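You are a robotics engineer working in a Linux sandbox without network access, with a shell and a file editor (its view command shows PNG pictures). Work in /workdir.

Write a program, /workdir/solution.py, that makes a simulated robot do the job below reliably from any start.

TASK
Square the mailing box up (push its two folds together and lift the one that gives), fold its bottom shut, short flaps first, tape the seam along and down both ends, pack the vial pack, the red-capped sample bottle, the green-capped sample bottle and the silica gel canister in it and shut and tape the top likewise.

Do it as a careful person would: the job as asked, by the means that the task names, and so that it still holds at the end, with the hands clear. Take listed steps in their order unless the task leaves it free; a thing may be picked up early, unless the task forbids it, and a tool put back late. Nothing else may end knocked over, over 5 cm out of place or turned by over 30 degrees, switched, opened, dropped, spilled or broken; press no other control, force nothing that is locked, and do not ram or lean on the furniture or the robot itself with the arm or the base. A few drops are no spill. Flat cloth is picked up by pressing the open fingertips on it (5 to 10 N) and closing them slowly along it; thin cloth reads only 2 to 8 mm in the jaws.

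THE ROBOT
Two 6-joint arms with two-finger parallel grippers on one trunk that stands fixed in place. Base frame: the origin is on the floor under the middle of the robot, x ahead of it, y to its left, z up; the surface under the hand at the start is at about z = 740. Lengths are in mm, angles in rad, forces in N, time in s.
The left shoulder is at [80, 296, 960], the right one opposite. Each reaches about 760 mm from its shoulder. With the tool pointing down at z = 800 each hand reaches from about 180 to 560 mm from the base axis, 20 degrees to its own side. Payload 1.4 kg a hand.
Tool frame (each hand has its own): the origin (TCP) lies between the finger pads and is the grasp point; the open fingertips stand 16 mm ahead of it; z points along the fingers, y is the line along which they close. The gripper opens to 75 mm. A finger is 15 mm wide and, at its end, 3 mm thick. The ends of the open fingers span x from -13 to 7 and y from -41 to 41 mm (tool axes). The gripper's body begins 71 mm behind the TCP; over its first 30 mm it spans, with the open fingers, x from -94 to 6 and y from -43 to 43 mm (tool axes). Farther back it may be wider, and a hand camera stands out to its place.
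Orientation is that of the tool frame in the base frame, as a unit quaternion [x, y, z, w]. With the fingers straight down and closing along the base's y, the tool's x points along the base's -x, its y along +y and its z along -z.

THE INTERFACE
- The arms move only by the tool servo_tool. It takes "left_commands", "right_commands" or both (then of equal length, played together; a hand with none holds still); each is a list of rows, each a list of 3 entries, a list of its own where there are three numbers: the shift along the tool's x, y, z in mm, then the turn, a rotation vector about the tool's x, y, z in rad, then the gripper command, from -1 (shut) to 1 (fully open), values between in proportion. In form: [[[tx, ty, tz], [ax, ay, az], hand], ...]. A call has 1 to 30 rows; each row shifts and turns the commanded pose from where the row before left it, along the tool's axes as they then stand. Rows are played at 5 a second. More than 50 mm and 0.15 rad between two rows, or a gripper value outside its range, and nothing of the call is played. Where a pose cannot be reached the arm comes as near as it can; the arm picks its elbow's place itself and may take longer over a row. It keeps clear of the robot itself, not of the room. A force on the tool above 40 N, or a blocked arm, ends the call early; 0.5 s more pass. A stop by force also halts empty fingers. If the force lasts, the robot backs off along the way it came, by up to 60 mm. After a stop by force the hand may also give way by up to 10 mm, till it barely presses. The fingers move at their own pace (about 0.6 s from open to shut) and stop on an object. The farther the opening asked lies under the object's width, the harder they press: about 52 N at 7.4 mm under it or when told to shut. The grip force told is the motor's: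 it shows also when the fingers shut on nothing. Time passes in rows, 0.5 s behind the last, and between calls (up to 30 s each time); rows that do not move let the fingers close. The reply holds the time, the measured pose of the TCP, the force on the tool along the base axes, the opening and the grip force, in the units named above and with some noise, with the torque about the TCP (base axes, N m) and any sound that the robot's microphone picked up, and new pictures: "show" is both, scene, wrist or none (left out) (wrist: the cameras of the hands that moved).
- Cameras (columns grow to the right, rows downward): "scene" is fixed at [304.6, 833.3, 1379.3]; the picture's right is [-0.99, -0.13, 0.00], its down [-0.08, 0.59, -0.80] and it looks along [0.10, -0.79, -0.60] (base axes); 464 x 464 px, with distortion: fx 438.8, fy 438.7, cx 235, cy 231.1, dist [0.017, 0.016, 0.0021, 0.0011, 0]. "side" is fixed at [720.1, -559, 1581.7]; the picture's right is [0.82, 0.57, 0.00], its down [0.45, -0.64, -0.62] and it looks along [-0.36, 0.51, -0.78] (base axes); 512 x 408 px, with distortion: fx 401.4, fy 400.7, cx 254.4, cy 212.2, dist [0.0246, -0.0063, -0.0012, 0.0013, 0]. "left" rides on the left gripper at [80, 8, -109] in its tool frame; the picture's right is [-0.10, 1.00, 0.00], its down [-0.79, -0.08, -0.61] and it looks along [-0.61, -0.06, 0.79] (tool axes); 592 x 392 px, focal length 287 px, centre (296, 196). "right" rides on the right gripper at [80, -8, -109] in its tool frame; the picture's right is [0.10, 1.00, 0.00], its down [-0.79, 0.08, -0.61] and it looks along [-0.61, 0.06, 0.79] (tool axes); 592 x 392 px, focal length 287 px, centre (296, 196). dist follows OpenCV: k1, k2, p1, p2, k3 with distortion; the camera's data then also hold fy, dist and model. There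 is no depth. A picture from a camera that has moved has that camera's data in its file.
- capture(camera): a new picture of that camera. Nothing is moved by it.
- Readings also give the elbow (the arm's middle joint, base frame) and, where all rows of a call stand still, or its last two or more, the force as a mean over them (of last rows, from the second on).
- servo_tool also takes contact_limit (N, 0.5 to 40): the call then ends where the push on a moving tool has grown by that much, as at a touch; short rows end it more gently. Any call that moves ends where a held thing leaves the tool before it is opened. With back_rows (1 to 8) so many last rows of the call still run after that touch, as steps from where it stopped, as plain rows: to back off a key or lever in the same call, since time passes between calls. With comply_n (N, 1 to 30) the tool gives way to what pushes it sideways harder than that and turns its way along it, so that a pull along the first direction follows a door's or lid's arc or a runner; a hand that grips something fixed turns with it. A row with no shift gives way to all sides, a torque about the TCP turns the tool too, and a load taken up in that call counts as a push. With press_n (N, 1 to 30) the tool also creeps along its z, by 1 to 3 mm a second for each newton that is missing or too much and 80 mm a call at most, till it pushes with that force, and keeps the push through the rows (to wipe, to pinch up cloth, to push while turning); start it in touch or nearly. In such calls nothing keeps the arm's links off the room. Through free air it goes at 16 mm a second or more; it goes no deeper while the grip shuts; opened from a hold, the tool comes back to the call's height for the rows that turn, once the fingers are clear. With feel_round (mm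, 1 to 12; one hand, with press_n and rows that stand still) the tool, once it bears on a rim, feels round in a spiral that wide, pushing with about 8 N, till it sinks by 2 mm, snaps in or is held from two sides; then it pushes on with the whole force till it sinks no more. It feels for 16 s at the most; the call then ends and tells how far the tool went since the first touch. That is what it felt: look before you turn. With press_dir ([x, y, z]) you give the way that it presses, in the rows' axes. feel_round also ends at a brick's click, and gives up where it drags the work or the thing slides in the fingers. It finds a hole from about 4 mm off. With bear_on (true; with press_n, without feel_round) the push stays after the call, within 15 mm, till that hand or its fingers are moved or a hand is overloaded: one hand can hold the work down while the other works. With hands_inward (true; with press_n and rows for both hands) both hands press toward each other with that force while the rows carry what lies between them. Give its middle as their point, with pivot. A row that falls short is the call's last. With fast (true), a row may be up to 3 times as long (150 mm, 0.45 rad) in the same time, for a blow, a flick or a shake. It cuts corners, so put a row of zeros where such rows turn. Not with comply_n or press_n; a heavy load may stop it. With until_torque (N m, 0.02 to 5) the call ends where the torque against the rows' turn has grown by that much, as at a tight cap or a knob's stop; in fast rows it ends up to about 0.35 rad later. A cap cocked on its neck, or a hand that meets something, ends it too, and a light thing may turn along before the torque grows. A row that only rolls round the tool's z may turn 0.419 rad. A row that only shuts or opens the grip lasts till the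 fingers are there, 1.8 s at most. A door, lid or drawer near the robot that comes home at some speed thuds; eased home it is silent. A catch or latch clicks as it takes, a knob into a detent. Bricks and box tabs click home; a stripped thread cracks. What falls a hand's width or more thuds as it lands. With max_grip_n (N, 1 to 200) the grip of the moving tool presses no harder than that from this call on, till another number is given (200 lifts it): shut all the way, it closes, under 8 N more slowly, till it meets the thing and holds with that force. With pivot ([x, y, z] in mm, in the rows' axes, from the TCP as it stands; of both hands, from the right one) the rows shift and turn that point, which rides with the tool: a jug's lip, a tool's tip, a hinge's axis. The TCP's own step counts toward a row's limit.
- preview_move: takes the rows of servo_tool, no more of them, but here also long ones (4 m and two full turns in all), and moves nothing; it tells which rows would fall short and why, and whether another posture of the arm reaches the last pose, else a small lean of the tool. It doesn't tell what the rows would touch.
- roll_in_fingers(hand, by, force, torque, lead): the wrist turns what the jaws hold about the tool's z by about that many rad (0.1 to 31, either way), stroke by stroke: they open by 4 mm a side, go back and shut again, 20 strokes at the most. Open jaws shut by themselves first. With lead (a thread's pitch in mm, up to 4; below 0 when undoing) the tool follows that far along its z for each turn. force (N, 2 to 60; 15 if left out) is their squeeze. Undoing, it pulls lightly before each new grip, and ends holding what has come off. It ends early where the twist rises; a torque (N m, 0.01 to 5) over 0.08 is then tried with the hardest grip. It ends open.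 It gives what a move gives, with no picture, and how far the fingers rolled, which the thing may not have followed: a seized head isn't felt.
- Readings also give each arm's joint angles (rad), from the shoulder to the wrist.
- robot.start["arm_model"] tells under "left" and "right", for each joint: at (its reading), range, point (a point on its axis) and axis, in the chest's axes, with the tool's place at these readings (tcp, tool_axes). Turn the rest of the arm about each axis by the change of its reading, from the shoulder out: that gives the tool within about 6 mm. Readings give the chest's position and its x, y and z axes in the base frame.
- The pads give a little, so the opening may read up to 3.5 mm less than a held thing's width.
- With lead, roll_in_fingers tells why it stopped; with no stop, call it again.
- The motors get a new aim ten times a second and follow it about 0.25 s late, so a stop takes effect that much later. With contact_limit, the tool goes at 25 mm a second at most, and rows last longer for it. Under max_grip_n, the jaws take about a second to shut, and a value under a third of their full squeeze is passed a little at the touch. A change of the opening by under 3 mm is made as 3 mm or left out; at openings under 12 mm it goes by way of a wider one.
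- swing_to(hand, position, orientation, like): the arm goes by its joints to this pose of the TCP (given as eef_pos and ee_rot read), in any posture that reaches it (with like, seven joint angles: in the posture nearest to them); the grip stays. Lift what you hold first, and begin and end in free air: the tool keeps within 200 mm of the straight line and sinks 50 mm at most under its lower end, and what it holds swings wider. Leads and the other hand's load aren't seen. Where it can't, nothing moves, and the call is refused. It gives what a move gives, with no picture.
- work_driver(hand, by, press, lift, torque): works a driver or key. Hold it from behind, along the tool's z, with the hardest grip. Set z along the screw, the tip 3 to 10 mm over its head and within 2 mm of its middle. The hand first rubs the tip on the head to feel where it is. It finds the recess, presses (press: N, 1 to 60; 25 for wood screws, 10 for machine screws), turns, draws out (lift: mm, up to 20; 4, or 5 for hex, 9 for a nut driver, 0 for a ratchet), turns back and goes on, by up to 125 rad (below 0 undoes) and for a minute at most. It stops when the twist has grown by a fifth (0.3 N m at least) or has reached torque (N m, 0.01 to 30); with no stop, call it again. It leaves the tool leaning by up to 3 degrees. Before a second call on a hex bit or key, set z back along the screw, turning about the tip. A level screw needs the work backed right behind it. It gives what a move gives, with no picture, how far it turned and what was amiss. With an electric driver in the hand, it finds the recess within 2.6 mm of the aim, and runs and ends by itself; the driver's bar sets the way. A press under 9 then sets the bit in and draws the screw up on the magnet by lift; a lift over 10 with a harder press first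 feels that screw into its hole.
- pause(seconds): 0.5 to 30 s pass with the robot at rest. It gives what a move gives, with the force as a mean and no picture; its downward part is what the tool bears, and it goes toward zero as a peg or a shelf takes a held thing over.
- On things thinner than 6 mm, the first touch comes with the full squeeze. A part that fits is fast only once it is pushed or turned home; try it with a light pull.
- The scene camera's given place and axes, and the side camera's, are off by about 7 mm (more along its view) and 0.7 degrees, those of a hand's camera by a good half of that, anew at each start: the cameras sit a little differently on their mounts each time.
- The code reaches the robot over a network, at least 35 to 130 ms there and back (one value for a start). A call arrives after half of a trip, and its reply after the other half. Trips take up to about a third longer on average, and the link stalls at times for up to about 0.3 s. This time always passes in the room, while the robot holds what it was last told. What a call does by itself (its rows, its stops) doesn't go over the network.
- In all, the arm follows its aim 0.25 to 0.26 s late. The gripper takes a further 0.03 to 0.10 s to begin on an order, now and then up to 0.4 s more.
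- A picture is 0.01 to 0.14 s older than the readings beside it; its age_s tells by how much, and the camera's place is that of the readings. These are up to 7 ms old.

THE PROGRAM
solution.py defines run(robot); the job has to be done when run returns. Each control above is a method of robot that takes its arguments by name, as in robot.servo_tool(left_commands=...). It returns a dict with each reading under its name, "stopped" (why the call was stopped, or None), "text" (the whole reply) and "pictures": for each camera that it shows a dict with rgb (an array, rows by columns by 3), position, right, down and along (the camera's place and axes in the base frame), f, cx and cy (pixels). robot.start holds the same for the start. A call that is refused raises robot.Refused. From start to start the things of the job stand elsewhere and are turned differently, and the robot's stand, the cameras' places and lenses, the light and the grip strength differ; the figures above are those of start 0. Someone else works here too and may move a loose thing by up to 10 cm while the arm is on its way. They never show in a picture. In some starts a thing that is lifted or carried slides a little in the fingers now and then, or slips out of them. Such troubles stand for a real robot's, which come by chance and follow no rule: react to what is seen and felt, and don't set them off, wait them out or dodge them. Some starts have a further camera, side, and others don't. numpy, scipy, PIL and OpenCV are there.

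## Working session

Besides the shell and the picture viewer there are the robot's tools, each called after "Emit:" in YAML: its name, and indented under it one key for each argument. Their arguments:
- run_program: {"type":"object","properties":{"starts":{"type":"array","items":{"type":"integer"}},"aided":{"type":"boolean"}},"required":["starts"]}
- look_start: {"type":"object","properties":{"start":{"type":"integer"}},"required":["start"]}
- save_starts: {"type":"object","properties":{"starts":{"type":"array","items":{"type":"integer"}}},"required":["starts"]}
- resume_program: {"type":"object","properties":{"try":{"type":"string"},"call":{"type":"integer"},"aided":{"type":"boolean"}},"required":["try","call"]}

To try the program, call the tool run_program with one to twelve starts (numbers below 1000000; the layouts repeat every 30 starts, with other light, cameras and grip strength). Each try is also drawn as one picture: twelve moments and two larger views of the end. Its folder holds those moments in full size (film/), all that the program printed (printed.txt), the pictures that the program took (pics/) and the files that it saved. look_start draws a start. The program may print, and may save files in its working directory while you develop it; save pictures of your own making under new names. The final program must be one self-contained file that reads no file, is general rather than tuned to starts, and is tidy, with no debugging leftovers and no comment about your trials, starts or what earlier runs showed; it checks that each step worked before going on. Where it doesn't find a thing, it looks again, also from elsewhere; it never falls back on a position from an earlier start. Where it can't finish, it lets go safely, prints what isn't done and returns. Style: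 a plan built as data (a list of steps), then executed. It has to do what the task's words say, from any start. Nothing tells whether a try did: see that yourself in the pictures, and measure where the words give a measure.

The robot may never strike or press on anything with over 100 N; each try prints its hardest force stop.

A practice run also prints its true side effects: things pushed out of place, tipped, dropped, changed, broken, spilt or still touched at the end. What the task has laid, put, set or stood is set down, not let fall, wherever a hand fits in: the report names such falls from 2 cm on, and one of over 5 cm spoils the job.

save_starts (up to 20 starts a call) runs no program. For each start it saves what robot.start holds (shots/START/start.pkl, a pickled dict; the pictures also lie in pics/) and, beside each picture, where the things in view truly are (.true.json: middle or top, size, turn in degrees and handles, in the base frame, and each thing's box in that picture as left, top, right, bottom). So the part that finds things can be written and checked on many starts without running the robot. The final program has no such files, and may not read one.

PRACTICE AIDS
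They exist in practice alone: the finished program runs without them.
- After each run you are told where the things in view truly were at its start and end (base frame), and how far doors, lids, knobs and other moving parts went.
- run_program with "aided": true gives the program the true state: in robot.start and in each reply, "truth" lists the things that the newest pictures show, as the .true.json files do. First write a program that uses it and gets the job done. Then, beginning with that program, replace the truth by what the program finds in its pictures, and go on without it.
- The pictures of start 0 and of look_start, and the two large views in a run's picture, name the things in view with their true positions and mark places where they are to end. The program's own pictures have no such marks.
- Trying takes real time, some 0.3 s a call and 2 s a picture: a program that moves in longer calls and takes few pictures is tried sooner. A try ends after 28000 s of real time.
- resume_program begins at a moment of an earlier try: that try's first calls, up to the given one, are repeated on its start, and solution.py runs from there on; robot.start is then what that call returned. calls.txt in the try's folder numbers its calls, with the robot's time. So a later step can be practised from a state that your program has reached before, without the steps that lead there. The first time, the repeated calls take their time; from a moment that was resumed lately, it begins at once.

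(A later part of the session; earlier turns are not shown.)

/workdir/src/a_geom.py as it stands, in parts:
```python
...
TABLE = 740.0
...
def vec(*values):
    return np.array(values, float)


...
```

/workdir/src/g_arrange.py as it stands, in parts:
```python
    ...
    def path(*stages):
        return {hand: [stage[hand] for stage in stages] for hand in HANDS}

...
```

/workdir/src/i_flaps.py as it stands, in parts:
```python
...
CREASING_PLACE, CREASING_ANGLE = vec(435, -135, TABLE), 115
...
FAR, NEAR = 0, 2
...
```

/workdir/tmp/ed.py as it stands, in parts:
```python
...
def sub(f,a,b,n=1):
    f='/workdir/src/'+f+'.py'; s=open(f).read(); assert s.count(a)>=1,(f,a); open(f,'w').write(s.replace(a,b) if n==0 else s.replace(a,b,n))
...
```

```bash
cd /workdir && cat src/i_flaps.py src/j_tape.py
```

```text
# ---------------------------------------------------------------- folding the flaps

CREASING_PLACE, CREASING_ANGLE = vec(435, -135, TABLE), 115
TAPING_PLACE, TAPING_ANGLE = vec(430, -105, TABLE), 130
FAR, NEAR = 0, 2
CREASE = 152


def with_flaps(box, angles):
    """The box with some of its upper flaps at new angles."""
    flaps = box.flaps.copy()
    flaps[1, list(angles)] = list(angles.values())
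    return replace(box, flaps=flaps)


def stands_up(views, box, side):
    """Whether the pictures show card, outside the box's outline, where that upper flap would be if it were not folded."""
    outlines = [cv2.dilate(view.silhouette(box.corners())[0], np.ones((7, 7))).astype(np.float32) for view in views]

    def evidence(angle):
        corners, total = with_flaps(box, {side: angle}).corners()[8 + side], 0
        points = np.linspace(np.linspace(corners[0], corners[1], 8), np.linspace(corners[4], corners[5], 8), 14).reshape(-1, 3)
        for view, outline in zip(views, outlines):
            pixels = view.project(points)
            total += ((2 * view.sample(view.tan, pixels) - 1) * view.sees(points) * (1 - view.sample(outline, pixels))).sum()
        return total

    return max(map(evidence, (0, 15, 30, 45))) > 12


def fold_short_flaps(job):
    """Both hands fold a short flap each, keeping pace so that the box stays put, and crease it far down into the box."""
    rig = job.rig
    if norm(level(job.box.middle - BOTTOM_PLACE)) > 40 or abs(azimuth(job.box.frame[:3, 0]) - FOLDING_ANGLE) > 9:
        carry_box(job, FAR, BOTTOM_PLACE, FOLDING_ANGLE)
        let_flap_go(job, FAR, job.box.flaps[1, FAR])

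    def way(hand, angle):
        return Z * cos(angle) - SIDE[hand] * X * sin(angle)

    def at(hand, angle, force=0.0, gap=0.0, out=0.0):
        inward, face = -SIDE[hand] * X, way(hand, angle - 90)
        lean, radius = np.interp(angle, (0, 45, 90, 135, 170), (12, 24, 38, 28, 4)), np.interp(angle, (70, 135), (67, 60))
        twist = np.interp(angle, (0, 45, 90, 135), (10, 5, -10, -5)) * (hand == "right")
        gap += 2 + (FLAP - radius) * np.tan(np.radians(max(0, 43 - lean - angle)))
        return on_box(job, -LONG / 2 * inward - 4 * Z + (radius + out) * way(hand, angle) + gap * face,
                      turn(face, twist) @ axes(inward * sin(lean) - Z * cos(lean), -inward),
                      vec(np.interp(angle + lean, (80, 100), (-13, 7)), 0, 16), 0.2, -force * face)

    def folded(hand):
        return min(range(-10, 171, 2), key=lambda angle: norm(at(hand, angle).tool[:3, 3] - rig.point(hand)))

    def slipped(hand, angle):
        """How far the fingertip has slid toward the flap's hinge."""
        return (at(hand, angle).tool[:3, 3] - rig.point(hand)) @ job.box.frame[:3, :3] @ way(hand, angle)

    rig.travel(**{hand: at(hand, 0, 0, 35, 25) for hand in HANDS})
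    rig.move(pace=12, **{hand: at(hand, 0, 0, 12) for hand in HANDS})
    aim, angles, forces, outs = 0, dict.fromkeys(HANDS, 0), dict.fromkeys(HANDS, 2.0), dict.fromkeys(HANDS, 0.0)
    for _ in range(26):
        rig.move(pace=8, hold=1, **{hand: at(hand, aim, forces[hand], out=outs[hand]) for hand in HANDS})
        for hand in HANDS:
            angles[hand] = folded(hand)
            forces[hand] = np.clip(forces[hand] + 0.18 * (aim - angles[hand]), 1, 14)
            outs[hand] = np.clip(outs[hand] + 0.6 * slipped(hand, angles[hand]), -8, 16)
        if min(angles.values()) > 84 or max(slipped(hand, angles[hand]) for hand in HANDS) > 32:
            break
        aim = min(angles.values()) + 13
    tell(f"n{_} {angles}")
    if min(angles.values()) > 84:
        rig.move(pace=10, hold=2, **{hand: [at(hand, angle, 4) for angle in np.linspace(105, CREASE, 5)] for hand in HANDS})
        rig.pause(10)
        angles = {hand: folded(hand) for hand in HANDS}
    tell(f"reached {angles}")
    rig.move(pace=12, **{hand: [at(hand, angle, 0, 3) for angle in np.linspace(angles[hand], min(75, angles[hand]), 6)]
                         + [at(hand, min(50, angles[hand] - 20), 0, 10, 30)] for hand in HANDS})
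    overlook(job, *HANDS)
    job.box = with_flaps(job.box, {1: 92, 3: 92})
    views = inspect(job, looseness(20, 8, 5, upper=(8, 0, 8, 0)))
    if min(angles.values()) < CREASE - 12 or any(stands_up(views, job.box, side) for side in (1, 3)):
        raise Trouble("a short flap did not go all the way down")


def flap_pinch(job, side, angle, back=0.0, press=0.0, up=0.0, grip=None):
    """The left hand's hold on the end of a long flap that stands at that angle."""
    inward = Y if side == FAR else -Y
    roll, lead = (turn(cross(Z, inward), a) for a in (angle, angle + 5 * (press > 0)))
    point = -SHORT / 2 * inward + roll @ vec(102, 0, 58) + up * Z
    return on_box(job, point, lead @ axes(-X * cos(20) - Z * sin(20), -Z), back * Z, grip, -press * Z)


def pinch_long_flap(job, side):
    rig, angle = job.rig, job.box.flaps[1, side]
    rig.travel(left=flap_pinch(job, side, angle, 65, up=45, grip=0.0))
    rig.move(left=flap_pinch(job, side, angle, 55))
    rig.settle(left=flap_pinch(job, side, angle))
    pinch_card(job)


def let_flap_go(job, side, angle):
    job.rig.set_grip("left", -0.4)
    job.rig.move(pace=12, left=[flap_pinch(job, side, angle, 60), flap_pinch(job, side, angle, 65, up=60)])
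    overlook(job, "left")
    job.box = with_flaps(job.box, {side: angle})
    look(job, looseness(15, 6, 5, upper=(12, 0, 12, 0)))


def carry_box(job, side, place, angle):
    """Pinches a long flap and carries the box by it to a new place, just clear of the table. The hand keeps its hold."""
    pinch_long_flap(job, side)
    start, first, path = job.box.middle, azimuth(job.box.frame[:3, 0]), []
    for part, up in ((0, 4), (0.25, 4), (0.5, 4), (0.75, 4), (1, 4), (1, 0)):
        job.box = upright_box(start + (place - start) * part, first + (angle - first) * part, job.box.flaps)
        path.append(flap_pinch(job, side, job.box.flaps[1, side], up=up))
    job.rig.move(pace=12, swing=3.5, hold=2, left=path)
    look(job, looseness(15, 8, 5, upper=(6, 0, 6, 0)), ("right",))


def fold_long_flap(job, side, place, angle):
    """Takes the box to where the hand has room, rolls a long flap down over the short ones and creases it. It springs back half way."""
    rig = job.rig
    carry_box(job, side, place, angle)
    first = job.box.flaps[1, side]
    job.shapes += [with_flaps(job.box, {side: a}) for a in (first, 23, 46)]
    rig.move(pace=8, swing=4.5, hold=1, left=[flap_pinch(job, side, a, press=7) for a in np.linspace(first, 78, 6)])
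    rig.pause(10)
    tell("rolled")
    rig.move(pace=10, hold=1, left=[flap_pinch(job, side, 60, press=3), flap_pinch(job, side, 46, press=1)])
    let_flap_go(job, side, 46)
    if job.box.flaps[1, side] < 33:
        raise Trouble("a long flap has not folded")


# ---------------------------------------------------------------- the tape gun

HANDLE, ROLLER, GUN_MIDDLE = vec(-100, -24.5, 29), vec(106.5, -58, 31), vec(-15, -12.5, 24)
GUN_WEIGHT = 4.6
TAPING_GRASP = pose(HANDLE + 3 * X, axes(-Z, X))
ROLL_RIMS = ((55.0, 1), (39.5, -1))
HALFWAY = pose(vec(450, -450, 1080), turn(Z, 20) @ turn(Y, -60) @ DOWN)


def gun_pose(job):
    return job.rig.tool("right") @ job.gun_in_hand


def bearing_gun(job, gun, force=NONE):
    """The goal that has the gun in that pose, bears its weight and pushes with its roller."""
    roller, weight = carry(gun, ROLLER), GUN_WEIGHT * Z
    return Goal(gun @ inverse(job.gun_in_hand), None, force + weight, roller, cross(carry(gun, GUN_MIDDLE) - roller, weight) / 1000)


def gun_above(job, place, height):
    return bearing_gun(job, above(job, "right", place @ inverse(job.gun_in_hand), height).tool @ job.gun_in_hand)


def measure_gun(job, on_table=False):
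    """Fits the rims of the roll of tape to the hand's own picture. On the table the gun lies level; in the air it may tilt."""
    rig, view = job.rig, job.rig.view("right")
    gun, ways = gun_pose(job), np.array([heading(angle) for angle in range(110, 251, 2)])
    rims = np.vstack([ways * radius + GUN.height * Z for radius, _ in ROLL_RIMS])
    outward = np.vstack([ways * sign for _, sign in ROLL_RIMS])
    freedoms = np.eye(6)[[0, 1, 2 if on_table else 4]]
    if on_table:
        gun = gun @ pose(HANDLE) @ pose(NONE, turn(Y, np.degrees(gun[2, 0]))) @ pose(-HANDLE)

    def moved(twist):
        return gun @ pose(HANDLE) @ nudge(twist) @ pose(-HANDLE)

    for reach in (60, 40, 20, 10, 5, 4):
        pixels = view.project(carry(gun, rims))
        normals = view.project(carry(gun, rims + outward)) - pixels
        normals /= np.linalg.norm(normals, axis=1, keepdims=True)
        offsets = view.find_edges(pixels, normals, reach)
        found = np.isfinite(offsets) & (pixels[:, 1] > 5)
        if found.sum() < 25:
            raise Trouble("the gun does not sit in the hand as it should")
        rates = np.array([((view.project(carry(moved(f * 0.01), rims)) - pixels) * normals).sum(1) / 0.01 for f in freedoms]).T
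        gun = moved(np.linalg.lstsq(rates[found], offsets[found], rcond=None)[0] @ freedoms)
    job.gun_in_hand = inverse(rig.tool("right")) @ gun


def take_gun(job, grasp):
    rig = job.rig
    tool = take(job, "right", GUN, lambda place: place @ grasp, HARD)
    job.gun_in_hand = inverse(rig.tool("right")) @ shifted(rig.tool("right") @ inverse(grasp), (tool[2, 3] - rig.point("right")[2]) * Z)
    if grasp is TAPING_GRASP:
        measure_gun(job, on_table=True)
    rig.held = np.c_[carry(job.gun_in_hand, GUN_BALLS[:, :3]), GUN_BALLS[:, 3]]
    rig.move(pace=12, right=[gun_above(job, job.things[GUN.name], height) for height in (25, 100)])


def lay_gun(job, place):
    rig = job.rig
    rig.travel(pace=25, right=gun_above(job, place, 100))
    check_hold(job, "right", GUN)
    rig.move(pace=15, right=gun_above(job, place, 30))
    rig.settle(right=gun_above(job, place, 14))
    tool = place @ inverse(job.gun_in_hand)
    rig.move(pace=6, hold=1, right=[bearing_gun(job, place), Goal(tool)])
    release(job, "right", 38)
    job.things[GUN.name], job.gun_in_hand, rig.held = place, None, rig.held[:0]
    rig.move(pace=20, right=[above(job, "right", tool, 50), above(job, "right", tool, 150)])


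def move_gun(job, target):
    """Carries the gun to the target and sees that it lies there."""
    rig = job.rig
    grasps = [pose(HANDLE - 5 * X, turn(Y, -lean) @ DOWN) for lean in (0, 10, 20, 30, 40)]
    take_gun(job, max(grasps, key=lambda g: min(6, *[rig.slack("right", Goal(p @ g)) for p in (job.things[GUN.name], target)])))
    if job.gun_home is None:
        job.gun_home = job.things[GUN.name]
    lay_gun(job, target)
    rig.set_grip("right", OPEN)
    job.things[GUN.name] = find(job, GUN, [rig.view("right")], target[:3, 3])
    miss = gap_between(target, job.things[GUN.name])
    tell(f"gun miss {miss}")
    if norm(miss[:3]) > 25 or norm(miss[3:]) > 12:
        raise Trouble("the gun does not lie where it should")


def lay_gun_ready(job):
    """Lays the gun where the hand can take it the way round that taping needs."""
    move_gun(job, GUN_REST)


def put_gun_back(job):
    move_gun(job, job.gun_home)
    overlook(job, *HANDS)


# ---------------------------------------------------------------- taping
# Places are in the axes of the box's top. The tape runs up the far end (-x), along the seam and down the near end.

TAPE_DRAG, TAPE_CONTRAST = 1.5, 0.1
FAR_END = ((-62, -40, 2), (-62, -40, 4.5), (-46, -40, 4.5), (-30, -40, 4.5), (-14, -40, 4))
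FIRST_HALF = ((-108, -32, 5), (-95, -22, 7), (-78, -12, 8), (-60, -5, 9))
SECOND_HALF = ((-30, 0, 8), (0, 5, 8), (30, 10, 8), (58, 10, 8), (82, 15, 8), (100, 35, 7), (108, 55, 6), (112, 68, 4))
NEAR_END = ((12, 74, 3), (16, 74, 5.5), (27, 74, 5.5), (38, 74, 5.5), (51, 62, 5.5), (64, 62, 5.5))


def roll_to(job, point, lean, force=NONE, pace=8):
    """Leads the gun's roller to a point on the line of the seam, and returns where on that line it got to."""
    frame, attitude = lid(job.box), axes(Y, -X * sin(lean) - Z * cos(lean))
    gun = frame @ pose(point + (job.lane + job.trim[0]) * Y, turn(job.trim[1:]) @ attitude) @ pose(-ROLLER)
    goal = bearing_gun(job, gun, frame[:3, :3] @ force)
    if pace:
        job.rig.move(pace=pace, swing=3.5 * pace / 8, hold=2, right=goal)
    else:
        job.rig.travel(pace=30, right=goal)
    reached = inverse(frame) @ gun_pose(job)
    roller, most = carry(reached, ROLLER), vec(25, 8, 8, 8)
    job.trim = np.clip(job.trim - 0.5 * np.r_[roller[1] - job.lane, rotvec(reached[:3, :3] @ attitude.T)], -most, most)
    gtell(job, (point[0], point[2], lean, force[0], force[2]), roller)
    return roller * (X + Z)


def roll_along(job, at, normal, stages):
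    """Rolls over one face, through stages (place, lean, push). Each push is counted from where the roller was found to bear."""
    ahead = cross(Y, normal)
    for place, lean, push in stages:
        at = roll_to(job, place * ahead + (at @ normal) * normal, lean, TAPE_DRAG * ahead - push * normal)
    return at


def round_edge(job, at, normal, lean, push):
    """Creeps on until the roller sinks in beyond the face's edge."""
    ahead = cross(Y, normal)
    for creep in range(8, 56, 4):
        now = roll_to(job, at + creep * ahead, lean, TAPE_DRAG * ahead - push * normal)
        if (at - now) @ normal > 8:
            return now
    raise Trouble("the roller does not get round the edge")


def heard(job, sound):
    """Whether that sound has come since this was last asked."""
    lines, job.rig.heard = job.rig.heard, []
    return any(sound in line for line in lines)


def line_up(job):
    """Sights along the seam with the hand that holds the flaps, and moves the gun's lane so that the roller lies on it."""
    view, frame = job.rig.view("left"), lid(job.box)
    roller, across = carry(inverse(frame) @ gun_pose(job), ROLLER), np.arange(-50, 50.1, 0.5)

    def profiles(image, places):
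        return view.sample(image, view.project(carry(frame, places[:, None] + across[:, None] * Y)))

    places = np.linspace(vec(-70, 0, 2), vec(20, 0, 2), 19)
    red = profiles(view.colour[..., 0], places)
    darkness = (cv2.blur(red, (15, 1)) - red) * (np.abs(across) < 17)
    lines = [(middle, slope) for middle in np.arange(-14, 14.1, 0.5) for slope in np.arange(-0.06, 0.061, 0.005)]
    middle, slope = max(lines, key=lambda line: sum(np.interp(line[0] + line[1] * p[0], across, row) for p, row in zip(places, darkness)))
    orange = profiles(view.tape(), np.linspace(vec(roller[0], 0, roller[2] - 8), vec(roller[0], 0, roller[2] + 22), 16)).mean(0)
    window = np.convolve(orange - 0.3, np.ones(96), "same")
    if window.max() < 15:
        raise Trouble("the roller is not in sight")
    job.lane = roller[1] - across[window > window.max() - 0.5].mean() + middle + slope * -LONG / 2
    tell(f"lane {job.lane:.1f} seam {middle} {slope:.3f} roller {across[window > window.max() - 0.5].mean():.1f} {window.max():.0f}")


def seam_hold(job, along, force, up=0.0, lean=28):
    """The left hand's open fingers hold both long flaps down."""
    return on_box(job, vec(along, 0, 2 + up), axes(-X * sin(lean) - Z * cos(lean), X), vec(7, 0, 16), OPEN, -force * Z)


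def edge_hold(job, force, up=0.0):
    """The left hand's shut fingers hold the box down beside the tape's lane."""
    way = heading(-50)
    return on_box(job, vec(95, -68, 2 + up), axes(-way * sin(45) - Z * cos(45), -way), vec(-7, 0, 16), SHUT, -force * Z)


def tape_contrast(views, frame, place, normal):
    """How much more orange a place on the seam's line is than the card beside it; None where no view shows it."""
    points, contrasts = carry(frame, place + vec(-12, 12, -46, 46)[:, None] * Y), []
    for view in views:
        if view.sees(points).all() and unit(view.frame[:3, 3] - points[0]) @ frame[:3, :3] @ normal > 0.2:
            red, _, blue = view.sample(view.colour, view.project(points)).T + 3
            contrasts.append(np.log(red / blue) @ vec(1, 1, -1, -1) / 2)
    return max(contrasts, default=None)


def check_tape(job):
    job.rig.travel(**{hand: gazing(hand, eye, carry(lid(job.box), vec(70 * SIDE[hand], 0, -50)))._replace(grip=OPEN)
                      for hand, eye in zip(HANDS, (vec(200, 290, 1170), vec(400, -480, 1150)))})
    views, frame = inspect(job, looseness(15, 8, 5, upper=(8, 0, 8, 0))), lid(job.box)
    if job.box.flaps[1, [FAR, NEAR]].min() < 80:
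        raise Trouble("the flaps have sprung open")
    for name, normal, places in (("seam", Z, np.linspace(vec(-105, 0, 2), vec(105, 0, 2), 15)),
                                 ("near end", X, np.linspace(vec(123, 0, -12), vec(123, 0, -30), 3)),
                                 ("far end", -X, np.linspace(vec(-123, 0, -12), vec(-123, 0, -30), 3))):
        contrasts = [tape_contrast(views, frame, place, normal) for place in places]
        tell(f"{name} {[c and round(float(c), 2) for c in contrasts]}")
        if sum(contrast is not None and contrast < TAPE_CONTRAST for contrast in contrasts) > 1:
            raise Trouble(f"there is no tape on the {name}")


def tape_seam(job):
    rig = job.rig
    job.shapes += [with_flaps(job.box, {FAR: far, NEAR: near}) for far in (50, 90) for near in (50, 90)]
    if rig.slack("right", Goal(job.things[GUN.name] @ TAPING_GRASP)) < 3:
        lay_gun_ready(job)
    take_gun(job, TAPING_GRASP)
    rig.travel(pace=25, right=bearing_gun(job, HALFWAY @ job.gun_in_hand))
    rig.travel(left=seam_hold(job, 145, 0, 85, 40))
    rig.move(left=seam_hold(job, 45, 0, 75, 40))
    for up, force in ((30, 3), (10, 6), (0, 12), (0, 16)):
        rig.move(pace=8, hold=1, left=seam_hold(job, 45, force, up))
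    job.box, job.trim, job.lane = with_flaps(job.box, {FAR: 90, NEAR: 90}), np.zeros(4), 0.0
    tell("held")
    roll_to(job, vec(-185, 0, 30), -35, pace=0)
    measure_gun(job)
    roll_to(job, vec(-165, 0, 20), -40)
    line_up(job)
    for extra in (0, 1.5, 3):
        roll_to(job, vec(-162, 0, -62), -40, pace=16)
        roll_to(job, vec(-152, 0, -62), -40)
        heard(job, "rip")
        at = roll_along(job, vec(-136, 0, 0), -X, np.array(FAR_END) + vec(0, 0, extra))
        if heard(job, "rip"):
            break
        roll_to(job, vec(-160, 0, -14), -40)
    else:
        raise Trouble("the tape does not take on the far end")
    at = roll_along(job, round_edge(job, at, -X, -38, 3), Z, FIRST_HALF)
    rig.move(pace=12, left=[seam_hold(job, 45, 0), seam_hold(job, 65, 0, 45)])
    rig.travel(left=edge_hold(job, 0, 45))
    rig.move(pace=12, left=edge_hold(job, 0, 10))
    for force in (8, 16):
        rig.move(pace=10, hold=1, left=edge_hold(job, force))
    at = roll_along(job, at, Z, SECOND_HALF)
    at = roll_along(job, round_edge(job, at, Z, 72, 3.5), X, NEAR_END)
    heard(job, "snap")
    for lean in (50, 40, 34, 28, 20):
        at = roll_along(job, at, X, [(62, lean, 4)])
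        if heard(job, "snap"):
            break
    roll_to(job, vec(170, 0, -60), 25)
    roll_to(job, vec(175, 0, 50), 15, pace=16)
    roll_to(job, vec(0, 0, 90), 0, pace=24)
    rig.move(pace=15, left=[edge_hold(job, 0), edge_hold(job, 0, 90)])
    rig.travel(pace=25, right=bearing_gun(job, HALFWAY @ job.gun_in_hand))
    overlook(job, "left")
    measure_gun(job)
    lay_gun(job, GUN_REST)
    check_tape(job)
```

```bash
cd /workdir && cat src/k_pack.py src/z_plan.py src/dev.py
```

```text
# ---------------------------------------------------------------- packing

FLOOR = TABLE + 7
Berth = namedtuple("Berth", "along across roll pitch", defaults=(0, 0))
Berth.__doc__ = "A place of the tool in the box. Roll leans the fingers toward the far wall, pitch toward the other hand's end."
BERTHS = {VIALS.name: (Berth(0, -22, 14), Berth(0, -46, 14)),
          RED.name: (Berth(19, 18), Berth(20, -10)),
          GREEN.name: (Berth(-12, 37), Berth(18, 35)),
          CANISTER.name: (Berth(-37, 16, 0, 15), Berth(-18, 13, 0, 8))}


def in_box(job, hand, berth, height):
    """The tool pointing down into the box and closing across it. The canister's berth lies where its hand has room."""
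    frame, mirror = lid(job.box), np.sign(job.things[CANISTER.name][1, 3])
    rotation = frame[:3, :3] @ turn(X, -berth.roll) @ axes(-Z, SIDE[hand] * X) @ turn(Y, -berth.pitch)
    return pose(level(carry(frame, vec(mirror * berth.along, berth.across, 0)), FLOOR + height), rotation)


def lies_inside(job, hand, kind):
    """Looks into the box for the thing, from one place after another."""
    for across in (0, -30, 30):
        job.rig.travel(**{hand: above(job, hand, in_box(job, hand, Berth(0, across), 0), 215, OPEN)})
        place = spot(kind, [job.rig.view(hand)], job.box.middle, 130)
        if place is not None and (np.abs(carry(inverse(lid(job.box)), place[:3, 3])[:2]) < vec(LONG, SHORT) / 2).all():
            tell(f"inside {across} {carry(inverse(lid(job.box)), place[:3, 3])[:2]}")
            return True
    return False


def lower_in(job, hand, kind):
    """Brings the thing down where there is room, moves it over to its berth and stands it there."""
    rig, height = job.rig, pick(job, hand, kind)
    entry, berth = (in_box(job, hand, b, height * cos(b.roll + b.pitch) + GRASP_WIDTH[kind.name] / 2 * sin(b.roll + b.pitch))
                    for b in BERTHS[kind.name])
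    rig.move(**{hand: above(job, hand, rig.tool(hand), 110)})
    rig.travel(pace=30, **{hand: above(job, hand, entry, 215)})
    check_hold(job, hand, kind)
    rig.move(pace=15, **{hand: [above(job, hand, entry, up) for up in (170, 130, 95)]})
    rig.settle(**{hand: above(job, hand, entry, 75)})
    rig.move(pace=10, **{hand: [above(job, hand, entry, up) for up in (40, 12)]})
    rig.move(pace=6, **{hand: Goal(shifted(berth, 10 * Z))})
    rig.settle(**{hand: Goal(shifted(berth, 7 * Z))})
    rig.play({hand: [(shifted(rig.aim[hand], -9 * Z), None)]}, 5, 4, 1)
    release(job, hand, 14)
    rig.move(pace=12, **{hand: Goal(shifted(berth, (106 - height) * Z))})
    rig.move(pace=15, **{hand: [above(job, hand, in_box(job, hand, Berth(0, 0), 0), up) for up in (140, 180, 215)]})


def pack(job, kind):
    """Stands the thing near the middle of the box, where the short flaps will pass it."""
    hand = nearest_hands(job.things[kind.name])[0]
    if not (job.attempt and lies_inside(job, hand, kind)):
        if grasp_pose(job, hand, kind, job.things[kind.name])[1] < LEAST_ROOM:
            park(job, kind)
        hand = nearest_hands(job.things[kind.name])[0]
        lower_in(job, hand, kind)
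        if not lies_inside(job, hand, kind):
            tell("NOT SEEN INSIDE")
    job.packed.add(kind.name)
    overlook(job, hand)
    look(job, looseness(15, 6, 3, upper=[5] * 4))
    itell(job)


# ---------------------------------------------------------------- the plan

Step = namedtuple("Step", "name act arguments tries", defaults=((), 4))


def shutting(end):
    return [Step(f"{end}: fold the short flaps", fold_short_flaps),
            Step(f"{end}: fold the far long flap", fold_long_flap, (FAR, CREASING_PLACE, CREASING_ANGLE)),
            Step(f"{end}: fold the near long flap", fold_long_flap, (NEAR, TAPING_PLACE, TAPING_ANGLE)),
            Step(f"{end}: tape the seam", tape_seam)]


PLAN = [
    Step("find the box and the things", survey),
    *[Step(f"make room: {kind.name}", make_room, (kind,)) for kind in ITEMS],
    Step("slide the flat box into reach", place_flat_box),
    Step("lay the tape gun ready", lay_gun_ready),
    Step("square the box up", square_up),
    Step("stand it bottom up", stand_up, (BOTTOM_PLACE,)),
    *shutting("bottom"),
    Step("tip it onto its side", tip_over),
    Step("stand it on its bottom", stand_up, (PACKING_PLACE,)),
    *[Step(f"pack the {kind.name}", pack, (kind,)) for kind in ITEMS],
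    *shutting("top"),
    Step("put the tape gun back", put_gun_back),
]


def let_go(job):
    """Takes the hands clear, the right one first as the left may be steadying the box, and puts back what they still hold."""
    rig = job.rig
    rig.pause(1)
    for hand in HANDS[::-1]:
        if rig.width(hand) < 8:
            job.loads.pop(hand, None)
        tool = rig.tool(hand)
        with suppress(Trouble):
            if hand not in job.loads:
                rig.move(hold=2, **{hand: Goal(tool, opening(rig.width(hand) + 20))})
                tool = tool @ pose(-45 * Z)
            rise = max(0, 1040 - tool[2, 3])
            rig.move(pace=15, **{hand: [above(job, hand, tool, part * rise) for part in (0, 0.33, 0.67, 1)]})
    for hand, (kind, tool) in list(job.loads.items()):
        if kind is GUN:
            rig.travel(pace=25, right=bearing_gun(job, HALFWAY @ job.gun_in_hand))
            lay_gun(job, job.things[GUN.name])
        else:
            rig.travel(pace=30, **{hand: above(job, hand, tool, 220)})
            set_down(job, hand, kind, tool)
    rig.held = rig.held[:0]
    overlook(job, *HANDS)


def perform(job, step):
    """Tries a step till it has worked. Before each new try the hands let go and the box is looked for afresh."""
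    job.shapes = [job.box] if job.box else []
    for job.attempt in range(step.tries):
        try:
            if job.attempt:
                let_go(job)
                if job.box:
                    look(job, looseness(30, 12, 8, upper=(12, 0, 12, 0)))
            step.act(job, *step.arguments)
            return True
        except Trouble as trouble:
            print(f"{step.name}: {trouble}")
    return False


def execute(job, steps):
    for number, step in enumerate(steps):
        if not perform(job, step):
            with suppress(Trouble):
                let_go(job)
            print("Not done:", "; ".join(step.name for step in steps[number:]))
            return
    print("The box is packed, shut and taped.")


def run(robot):
    execute(Job(robot), PLAN)


# ================= DEV =================
import pickle, base64, time, traceback
np.set_printoptions(precision=1,suppress=True,linewidth=220)
LOG=[]; SNAP=[]; TR={}; VIEWS=[]; BASE=0; RESUME=None; ONLY=None; UPTO=None; FITS=[]
def _pack(o):
    if isinstance(o,Spy): return {'__spy':1}
    if isinstance(o,tuple) and hasattr(o,'_fields'): return {'__nt':type(o).__name__,'v':[_pack(x) for x in o]}
    if isinstance(o,Kind): return {'__k':o.name}
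    if isinstance(o,dict) and 'rgb' in o: return dict(o,rgb=None,__shape=o['rgb'].shape)
    if isinstance(o,dict): return {k:_pack(v) for k,v in o.items() if k not in(('pictures','truth','arm_model') if 'text' in o else ())}
    if isinstance(o,(list,tuple)): return type(o)(_pack(x) for x in o)
    if hasattr(o,'__dict__') and type(o).__name__ in globals(): return {'__c':type(o).__name__,'v':_pack(o.__dict__)}
    return o
def _unpack(o,spy):
    if isinstance(o,dict):
        if '__spy' in o: return spy
        if '__k' in o: return [k for k in (*ITEMS,GUN) if k.name==o['__k']][0]
        if '__shape' in o: return dict(o,rgb=np.zeros(o['__shape'],np.uint8))
        if '__nt' in o: return globals()[o['__nt']](*[_unpack(x,spy) for x in o['v']])
        if '__c' in o:
            x=object.__new__(globals()[o['__c']]); x.__dict__.update(_unpack(o['v'],spy)); return x
        return {k:_unpack(v,spy) for k,v in o.items()}
    if isinstance(o,(list,tuple)): return type(o)(_unpack(x,spy) for x in o)
    return o
class Spy:
    def __init__(s,r): s._r=r; s.start=r.start; s.Refused=r.Refused; s._take('start',r.start)
    def _take(s,n,r):
        LOG.append((n,{k:v for k,v in r.items() if k not in('pictures','arm_model')},JOB and dict(JOB.rig.aim)))
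        for t in r.get('truth') or []: TR[t['name'].replace('mailing box ','')]=dict(t,at=len(LOG))
        if r.get('stopped'): print('  !stop',BASE+len(LOG)-1,r['stopped'][:150])
    def __getattr__(s,n):
        def f(**k):
            try: r=getattr(s._r,n)(**k)
            except s.Refused: LOG.append((n,{},None)); raise
            s._take(n,r); return r
        return f
JOB=None
_view=Rig.view
def _v(self,name):
    v=_view(self,name); v.no=BASE+len(LOG)-1; VIEWS.append((v.no,name,v.reading,self.reply.get(name+'_width'),v.balls,self.eyes.errors.copy())); return v
Rig.view=_v
_fit=Eyes.fit
def _f(self,views,box,loose,*a,**k):
    r=_fit(self,views,box,loose,*a,**k); FITS.append(([getattr(v,'no',0) for v in views],_pack(box),loose,_pack(r.box),r.share,r.counts)); return r
Eyes.fit=_f
def sh(n): return ''.join(w[0] for w in n.split())
def truebox():
    """true frame origin and long axis from the newest truth"""
    m=TR.get('mailing box'); k=max((TR[n] for n in('back wall','left wall','right wall') if n in TR),key=lambda t:t['at'],default=None)
    if not m or not k: return None
    fl=max((TR[n] for n in('front bottom flap','front top flap','back bottom flap','back top flap') if n in TR),key=lambda t:t['at'])
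    z=-vec(*k['axis']) if 0 else vec(*k['axis']); x=heading(m['yaw']) if abs(fl['axis'][2])<.05 else vec(*fl['axis']); return vec(*m['centre']),x,z
def T(tag='',cams=None):
    if JOB is None: return
    for c in (JOB.rig.fixed if cams is None else cams): JOB.rig.view(c)
    tell(tag)
def tell(tag=''):
    b=JOB.box; o=''; t=truebox() if TR else None
    if b is not None:
        o=f"box {b.frame[:3,3].round()} az{azimuth(b.frame[:3,0]):.0f} sh{b.shear:.0f} fl{b.flaps[1].round()}"
        if t:
            w=b.corners()[:4].mean(1)[[0,2]]; e=min((t[0]-x for x in w),key=norm); o+=f" err{e.round()} {wrap(azimuth(t[1])-azimuth(b.frame[:3,0]),180):.1f}"
    print(f"[{BASE+len(LOG)-1} t{JOB.rig.reply['time_s']:.0f}] {tag}",o,' '.join(f"{sh(n)}={t['now']:.0f}" for n,t in TR.items() if 'now' in t and abs(t['now'])>3 and n not in('right wall','back wall')))
def truelid():
    t=truebox(); b=JOB.box
    if not t: return lid(b)
    x=level(t[1]); x=unit(x)*np.sign(x@b.frame[:3,0]); n=cross(Z,x); c=t[0]-86.75*n*np.sign((t[0]-b.middle)@n)
    ws=[vec(*TR[k]['centre']) for k in('left wall','right wall') if k in TR and TR[k]['at']==TR['mailing box']['at']]
    if ws: c=c+x*np.mean([(w-c)@x-121.75*np.sign((w-c)@x) for w in ws])
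    return pose(c+50.5*Z,axes(Z,x))
def gtrue(job):
    from scipy.optimize import least_squares
    t=TR['blue tape gun']; c=vec(*t['centre']); v=vec(*t['handles'][0])-c; G0=gun_pose(job)[:3,:3]
    def res(w):
        G=turn(w)@G0; hz=np.hypot(*G[:2,0])
        return np.r_[(G@vec(-94,-16.8,0)-v)/.5,(np.degrees(np.arccos(G[2,2]))-t['tilt'])/.4,wrap(azimuth(G[:,0])-t['yaw'])*hz/.4,w/3]
    G=turn(least_squares(res,np.zeros(3)+.01).x)@G0; return pose(c+G@vec(35,7.5,-29),G)
GT=[0]
def gtell(job,cmd,roller):
    h=''.join(l[7] for e in LOG[GT[0]:] for l in e[1].get('text','').split('\n') if l.startswith('heard')); GT[0]=len(LOG); o=''
    if 'blue tape gun' in TR:
        g=inverse(truelid())@gtrue(job); o=f"{carry(g,ROLLER).round()} l{np.degrees(np.arctan2(-g[0,0],-g[2,0])):.0f} sk{g[0,2]*57:.0f} ti{g[2,2]*57:.0f}"
    if VERB: print(' ',*[f'{c:.0f}' for c in cmd],roller.round(),o,h)
VERB=True
def itell(job):
    if TR: f=inverse(truelid()); print('   ',[(k.name[0],carry(f,vec(*TR[k.name]['centre'])).round(),TR[k.name].get('tilt')) for k in ITEMS if k.name in TR and k.name in job.packed])
def run(robot):
    global JOB
    spy=Spy(robot); first=0; t0=time.time()
    if RESUME: name,st,tr=pickle.loads(base64.b64decode(RESUME)); JOB=_unpack(st,spy); TR.update({k:dict(v,at=0) for k,v in tr.items()}); first=[s.name for s in PLAN].index(name) if name else 0; JOB.rig.eyes.arms=JOB.rig.arms; JOB.__dict__.update({k:v for k,v in dict(packed=set(),loads={},shapes=[]).items() if k not in JOB.__dict__})
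    else: JOB=Job(spy)
    steps=PLAN[first:]
    if UPTO: steps=steps[:[UPTO in s.name for s in steps].index(True)+1]
    def wrapstep(s):
        def act(job,*a):
            SNAP.append((BASE+len(LOG)-1,s.name,_pack(job),dict(TR)))
            r=s.act(job,*a); tell(s.name[:22]); return r
        return s._replace(act=act)
    try:
        if ONLY: globals()[ONLY](JOB)
        else: execute(JOB,[wrapstep(s) for s in steps])
        SNAP.append((BASE+len(LOG)-1,PLAN[first+len(steps)].name if first+len(steps)<len(PLAN) and not ONLY else None,_pack(JOB),dict(TR)))
    except Exception: print(traceback.format_exc()[-900:])
    finally: pickle.dump(dict(log=LOG,snap=SNAP,views=VIEWS,fits=FITS,base=BASE),open('log.pkl','wb')); print('real',round(time.time()-t0),'s',len(VIEWS),'pics')
_out=[]
import builtins
def print(*a,**k):
    l=' '.join(map(str,a)); open('dev.txt','a').write(l+'\n')
    if not l.startswith((' ','[')) or l.startswith('  !'): builtins.print(l[:260])
```

```bash
cd /workdir && python3 - <<'E'
import sys; sys.path.insert(0,'tmp')
from ed import *
sub('src/i_flaps.py','''CREASING_PLACE, CREASING_ANGLE = vec(435, -135, TABLE), 115
TAPING_PLACE, TAPING_ANGLE = vec(430, -105, TABLE), 130
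''','''CREASING_PLACE = (vec(435, -135, TABLE), 115)
TAPING_PLACES = {"bottom": (vec(430, -105, TABLE), 130), "top": (vec(420, -140, TABLE), 122)}
''')
sub('src/z_plan.py','(FAR, CREASING_PLACE, CREASING_ANGLE)','(FAR, *CREASING_PLACE)')
sub('src/z_plan.py','(NEAR, TAPING_PLACE, TAPING_ANGLE)','(NEAR, *TAPING_PLACES[end])')
E
cat tmp/ed.py; grep -n "TAPING_PLACE\|CREASING" src/*.py; ./bd; cat tmp/dry.py | head -60
```

```text
import re
def sub(f,a,b,n=1):
    f='/workdir/src/'+f+'.py'; s=open(f).read(); assert s.count(a)>=1,(f,a); open(f,'w').write(s.replace(a,b) if n==0 else s.replace(a,b,n))
def fn(f,name,new):
    f='/workdir/src/'+f+'.py'; L=open(f).read().split('\n'); a=[i for i,l in enumerate(L) if re.match(r'(def|class) '+name+r'\b',l)][0]
    b=next((i for i in range(a+1,len(L)) if L[i] and not L[i].startswith(' ')),len(L)-1)
    open(f,'w').write('\n'.join(L[:a]+(new.strip('\n').split('\n')+['',''] if new.strip() else [])+L[b:]))
src/i_flaps.py:3:CREASING_PLACE, CREASING_ANGLE = vec(435, -135, TABLE), 115
src/i_flaps.py:4:TAPING_PLACE, TAPING_ANGLE = vec(430, -105, TABLE), 130
src/z_plan.py:8:            Step(f"{end}: fold the far long flap", fold_long_flap, (FAR, CREASING_PLACE, CREASING_ANGLE)),
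src/z_plan.py:9:            Step(f"{end}: fold the near long flap", fold_long_flap, (NEAR, TAPING_PLACE, TAPING_ANGLE)),
exec(open('/workdir/tmp/dv.py').read())
REP=[]; WAY=[]; STEP=None
def setp(rig,h,T):
    O=rig.arms[h].order(T); rig.reply[h+'_eef_pos']=O[:3,3]; rig.reply[h+'_ee_rot']=Rotation.from_matrix(O[:3,:3]).as_quat()
def shelf(B):
    d=np.maximum(np.abs(B[:,:3]-vec(20,0,820))-vec(140,440,20),0); return (np.linalg.norm(d,axis=1)-B[:,3]).min()
def note(rig,cmd,ln,f=1):
    A=dict(rig.aim); A.update(cmd)
    B={h:arms[h].balls(A[h],(rig.grip[h]+1)*37.5) for h in HANDS}
    if f==1: WAY.append((ln,A))
    for h,o in cmd.items():
        sl=arms[h].slack(o); col=(np.hypot(*(B[h][-34:,:2]-arms[h].base[:2]).T)-B[h][-34:,3]).min()
        REP.append((ln,h,sl.min(),int(sl.argmin()),clearance(B['left'],B['right']),col,shelf(B[h][13:])))
def line():
    f=sys._getframe(2); x=''
    while f.f_code.co_name in('settle','move','roll_to','overlook','travel','mv','tv','<lambda>','roll_along'):
        if f.f_code.co_name=='roll_to': x=f"({f.f_locals['point'][0]:.0f},{f.f_locals['point'][2]:.0f},{f.f_locals['lean']:.0f})"
        f=f.f_back
    return f"{f.f_code.co_name[:12]}{x or ':'+str(f.f_lineno)}"
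def mv(rig,pace=25,swing=7,hold=0,options=None,**goals):
    P={h:[g] if isinstance(g,Goal) else g for h,g in goals.items()}; ln=line()
    for i in range(max(map(len,P.values()))):
        G={h:p[min(i,len(p)-1)] for h,p in P.items()}; O={h:rig.order(h,g) for h,g in G.items()}
        for h,g in G.items():
            if g.grip is not None: rig.grip[h]=g.grip
            setp(rig,h,g.tool)
        for f in(.5,1): note(rig,{h:blend(rig.aim[h],O[h],f) for h in G},ln,0)
        rig.aim.update({h:arms[h].reachable(o) for h,o in O.items()}); WAY.append((ln,dict(rig.aim)))
def tv(rig,pace=40,**goals):
    ln=line(); Q={h:(arms[h].solve(rig.aim[h])[0],arms[h].solve(arms[h].reachable(rig.order(h,g)))[0]) for h,g in goals.items()}
    for f in np.linspace(0,1,5)[1:]: note(rig,{h:arms[h].tool(Q[h][0]+(Q[h][1]-Q[h][0])*f) for h in goals},ln)
    for h,g in goals.items(): rig.aim[h]=arms[h].tool(Q[h][1]); setp(rig,h,g.tool); rig.grip[h]=rig.grip[h] if g.grip is None else g.grip
def pl(rig,paths,*a,**k):
    for h,p in paths.items(): setp(rig,h,rig.arms[h].true_pose(p[-1][0])); rig.aim[h]=p[-1][0]
Rig.move=mv; Rig.travel=tv; Rig.settle=lambda s,**g:mv(s,**g); Rig.play=pl; Rig.pause=lambda s,t:0; Rig.view=lambda s,n:None; Rig.width=lambda s,h:3
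Rig.set_grip=lambda s,h,g,**k:s.grip.__setitem__(h,g)
look=lambda *a,**k:[]; inspect=look; find=lambda job,kind,*a:job.things[kind.name]; check_hold=measure_gun=line_up=tell=gtell=itell=lambda *a,**k:0; heard=lambda *a:True
spot=lambda kind,v,near,r:pose(near); stands_up=lambda *a:False
def round_edge(job,at,normal,lean,push):
    ahead=cross(Y,normal)
    for c in ((8,16) if normal[2]==0 else (20,35)): roll_to(job,at+c*ahead-(c>30)*18*Z,lean,TAPE_DRAG*ahead-push*normal)
    return vec(-111,0,12) if normal[2]==0 else vec(136,0,-12)
def job_at(run,part):
    R=Run(run); k=[i for i,x in enumerate(R.snap) if x[1] and part in x[1]][0]; j=R.job(k); j.__dict__.update({k:v for k,v in dict(packed=set(),loads={},shapes=[]).items() if k not in j.__dict__}); return j
def dry(j,steps,show=True,lims=(1,10,110,15)):
    out={}
    for st in steps:
        REP.clear()
        try: st.act(j,*st.arguments)
        except Trouble as e: print('  TROUBLE',e)
        bad={}
        for ln,h,sl,k,cl,col,sf in REP:
            for key,val,lim in ((f'{ln}{h[0]} j{k+1}',sl,lims[0]),(f'{ln} arms',cl,lims[1]),(f'{ln}{h[0]} col',col,lims[2]),(f'{ln}{h[0]} shelf',sf,lims[3])):
                if val<lim: bad[key]=min(bad.get(key,999),round(val))
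        if show: print(st.name,bad)
        out[st.name]=bad
    return out
if __name__=='__main__':
    j=job_at(sys.argv[1],sys.argv[2]); dry(j,PLAN[[sys.argv[2] in s.name for s in PLAN].index(True):])Traceback (most recent call last):
  File "<stdin>", line 3, in <module>
  File "/workdir/tmp/ed.py", line 3, in sub
    f='/workdir/src/'+f+'.py'; s=open(f).read(); assert s.count(a)>=1,(f,a); open(f,'w').write(s.replace(a,b) if n==0 else s.replace(a,b,n))
                                 ~~~~^^^
FileNotFoundError: [Errno 2] No such file or directory: '/workdir/src/src/i_flaps.py.py'
```

```bash
cd /workdir && python3 - <<'E'
import sys; sys.path.insert(0,'tmp')
from ed import *
sub('i_flaps','''CREASING_PLACE, CREASING_ANGLE = vec(435, -135, TABLE), 115
TAPING_PLACE, TAPING_ANGLE = vec(430, -105, TABLE), 130
''','''CREASING_PLACE = (vec(435, -135, TABLE), 115)
TAPING_PLACES = {"bottom": (vec(430, -105, TABLE), 130), "top": (vec(420, -140, TABLE), 122)}
''')
sub('z_plan','(FAR, CREASING_PLACE, CREASING_ANGLE)','(FAR, *CREASING_PLACE)')
sub('z_plan','(NEAR, TAPING_PLACE, TAPING_ANGLE)','(NEAR, *TAPING_PLACES[end])')
E
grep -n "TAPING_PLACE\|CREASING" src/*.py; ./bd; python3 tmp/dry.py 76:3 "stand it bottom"
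```

```text
src/i_flaps.py:3:CREASING_PLACE = (vec(435, -135, TABLE), 115)
src/i_flaps.py:4:TAPING_PLACES = {"bottom": (vec(430, -105, TABLE), 130), "top": (vec(420, -140, TABLE), 122)}
src/z_plan.py:8:            Step(f"{end}: fold the far long flap", fold_long_flap, (FAR, *CREASING_PLACE)),
src/z_plan.py:9:            Step(f"{end}: fold the near long flap", fold_long_flap, (NEAR, *TAPING_PLACES[end])),
stand it bottom up {'stand_up:105l j4': -6}
bottom: fold the short flaps {'fold_short_f:75r j4': -5}
bottom: fold the far long flap {}
bottom: fold the near long flap {}
bottom: tape the seam {'check_tape:192l col': 110}
tip it onto its side {}
stand it on its bottom {}
pack the vial pack {}
pack the red-capped sample bottle {}
pack the green-capped sample bottle {'lower_in:35r col': 105}
pack the silica gel canister {}
top: fold the short flaps {}
top: fold the far long flap {'fold_long_fl:125l j4': 0, 'fold_long_fl:125l shelf': 9}
top: fold the near long flap {'fold_long_fl:125l shelf': 13, 'let_flap_go:103l col': 109}
top: tape the seam {'tape_seam(136,-38,74)r shelf': 10, 'tape_seam:251l col': 109, 'check_tape:192l col': 107}
put the tape gun back {'put_gun_back:96l col': 107}
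```

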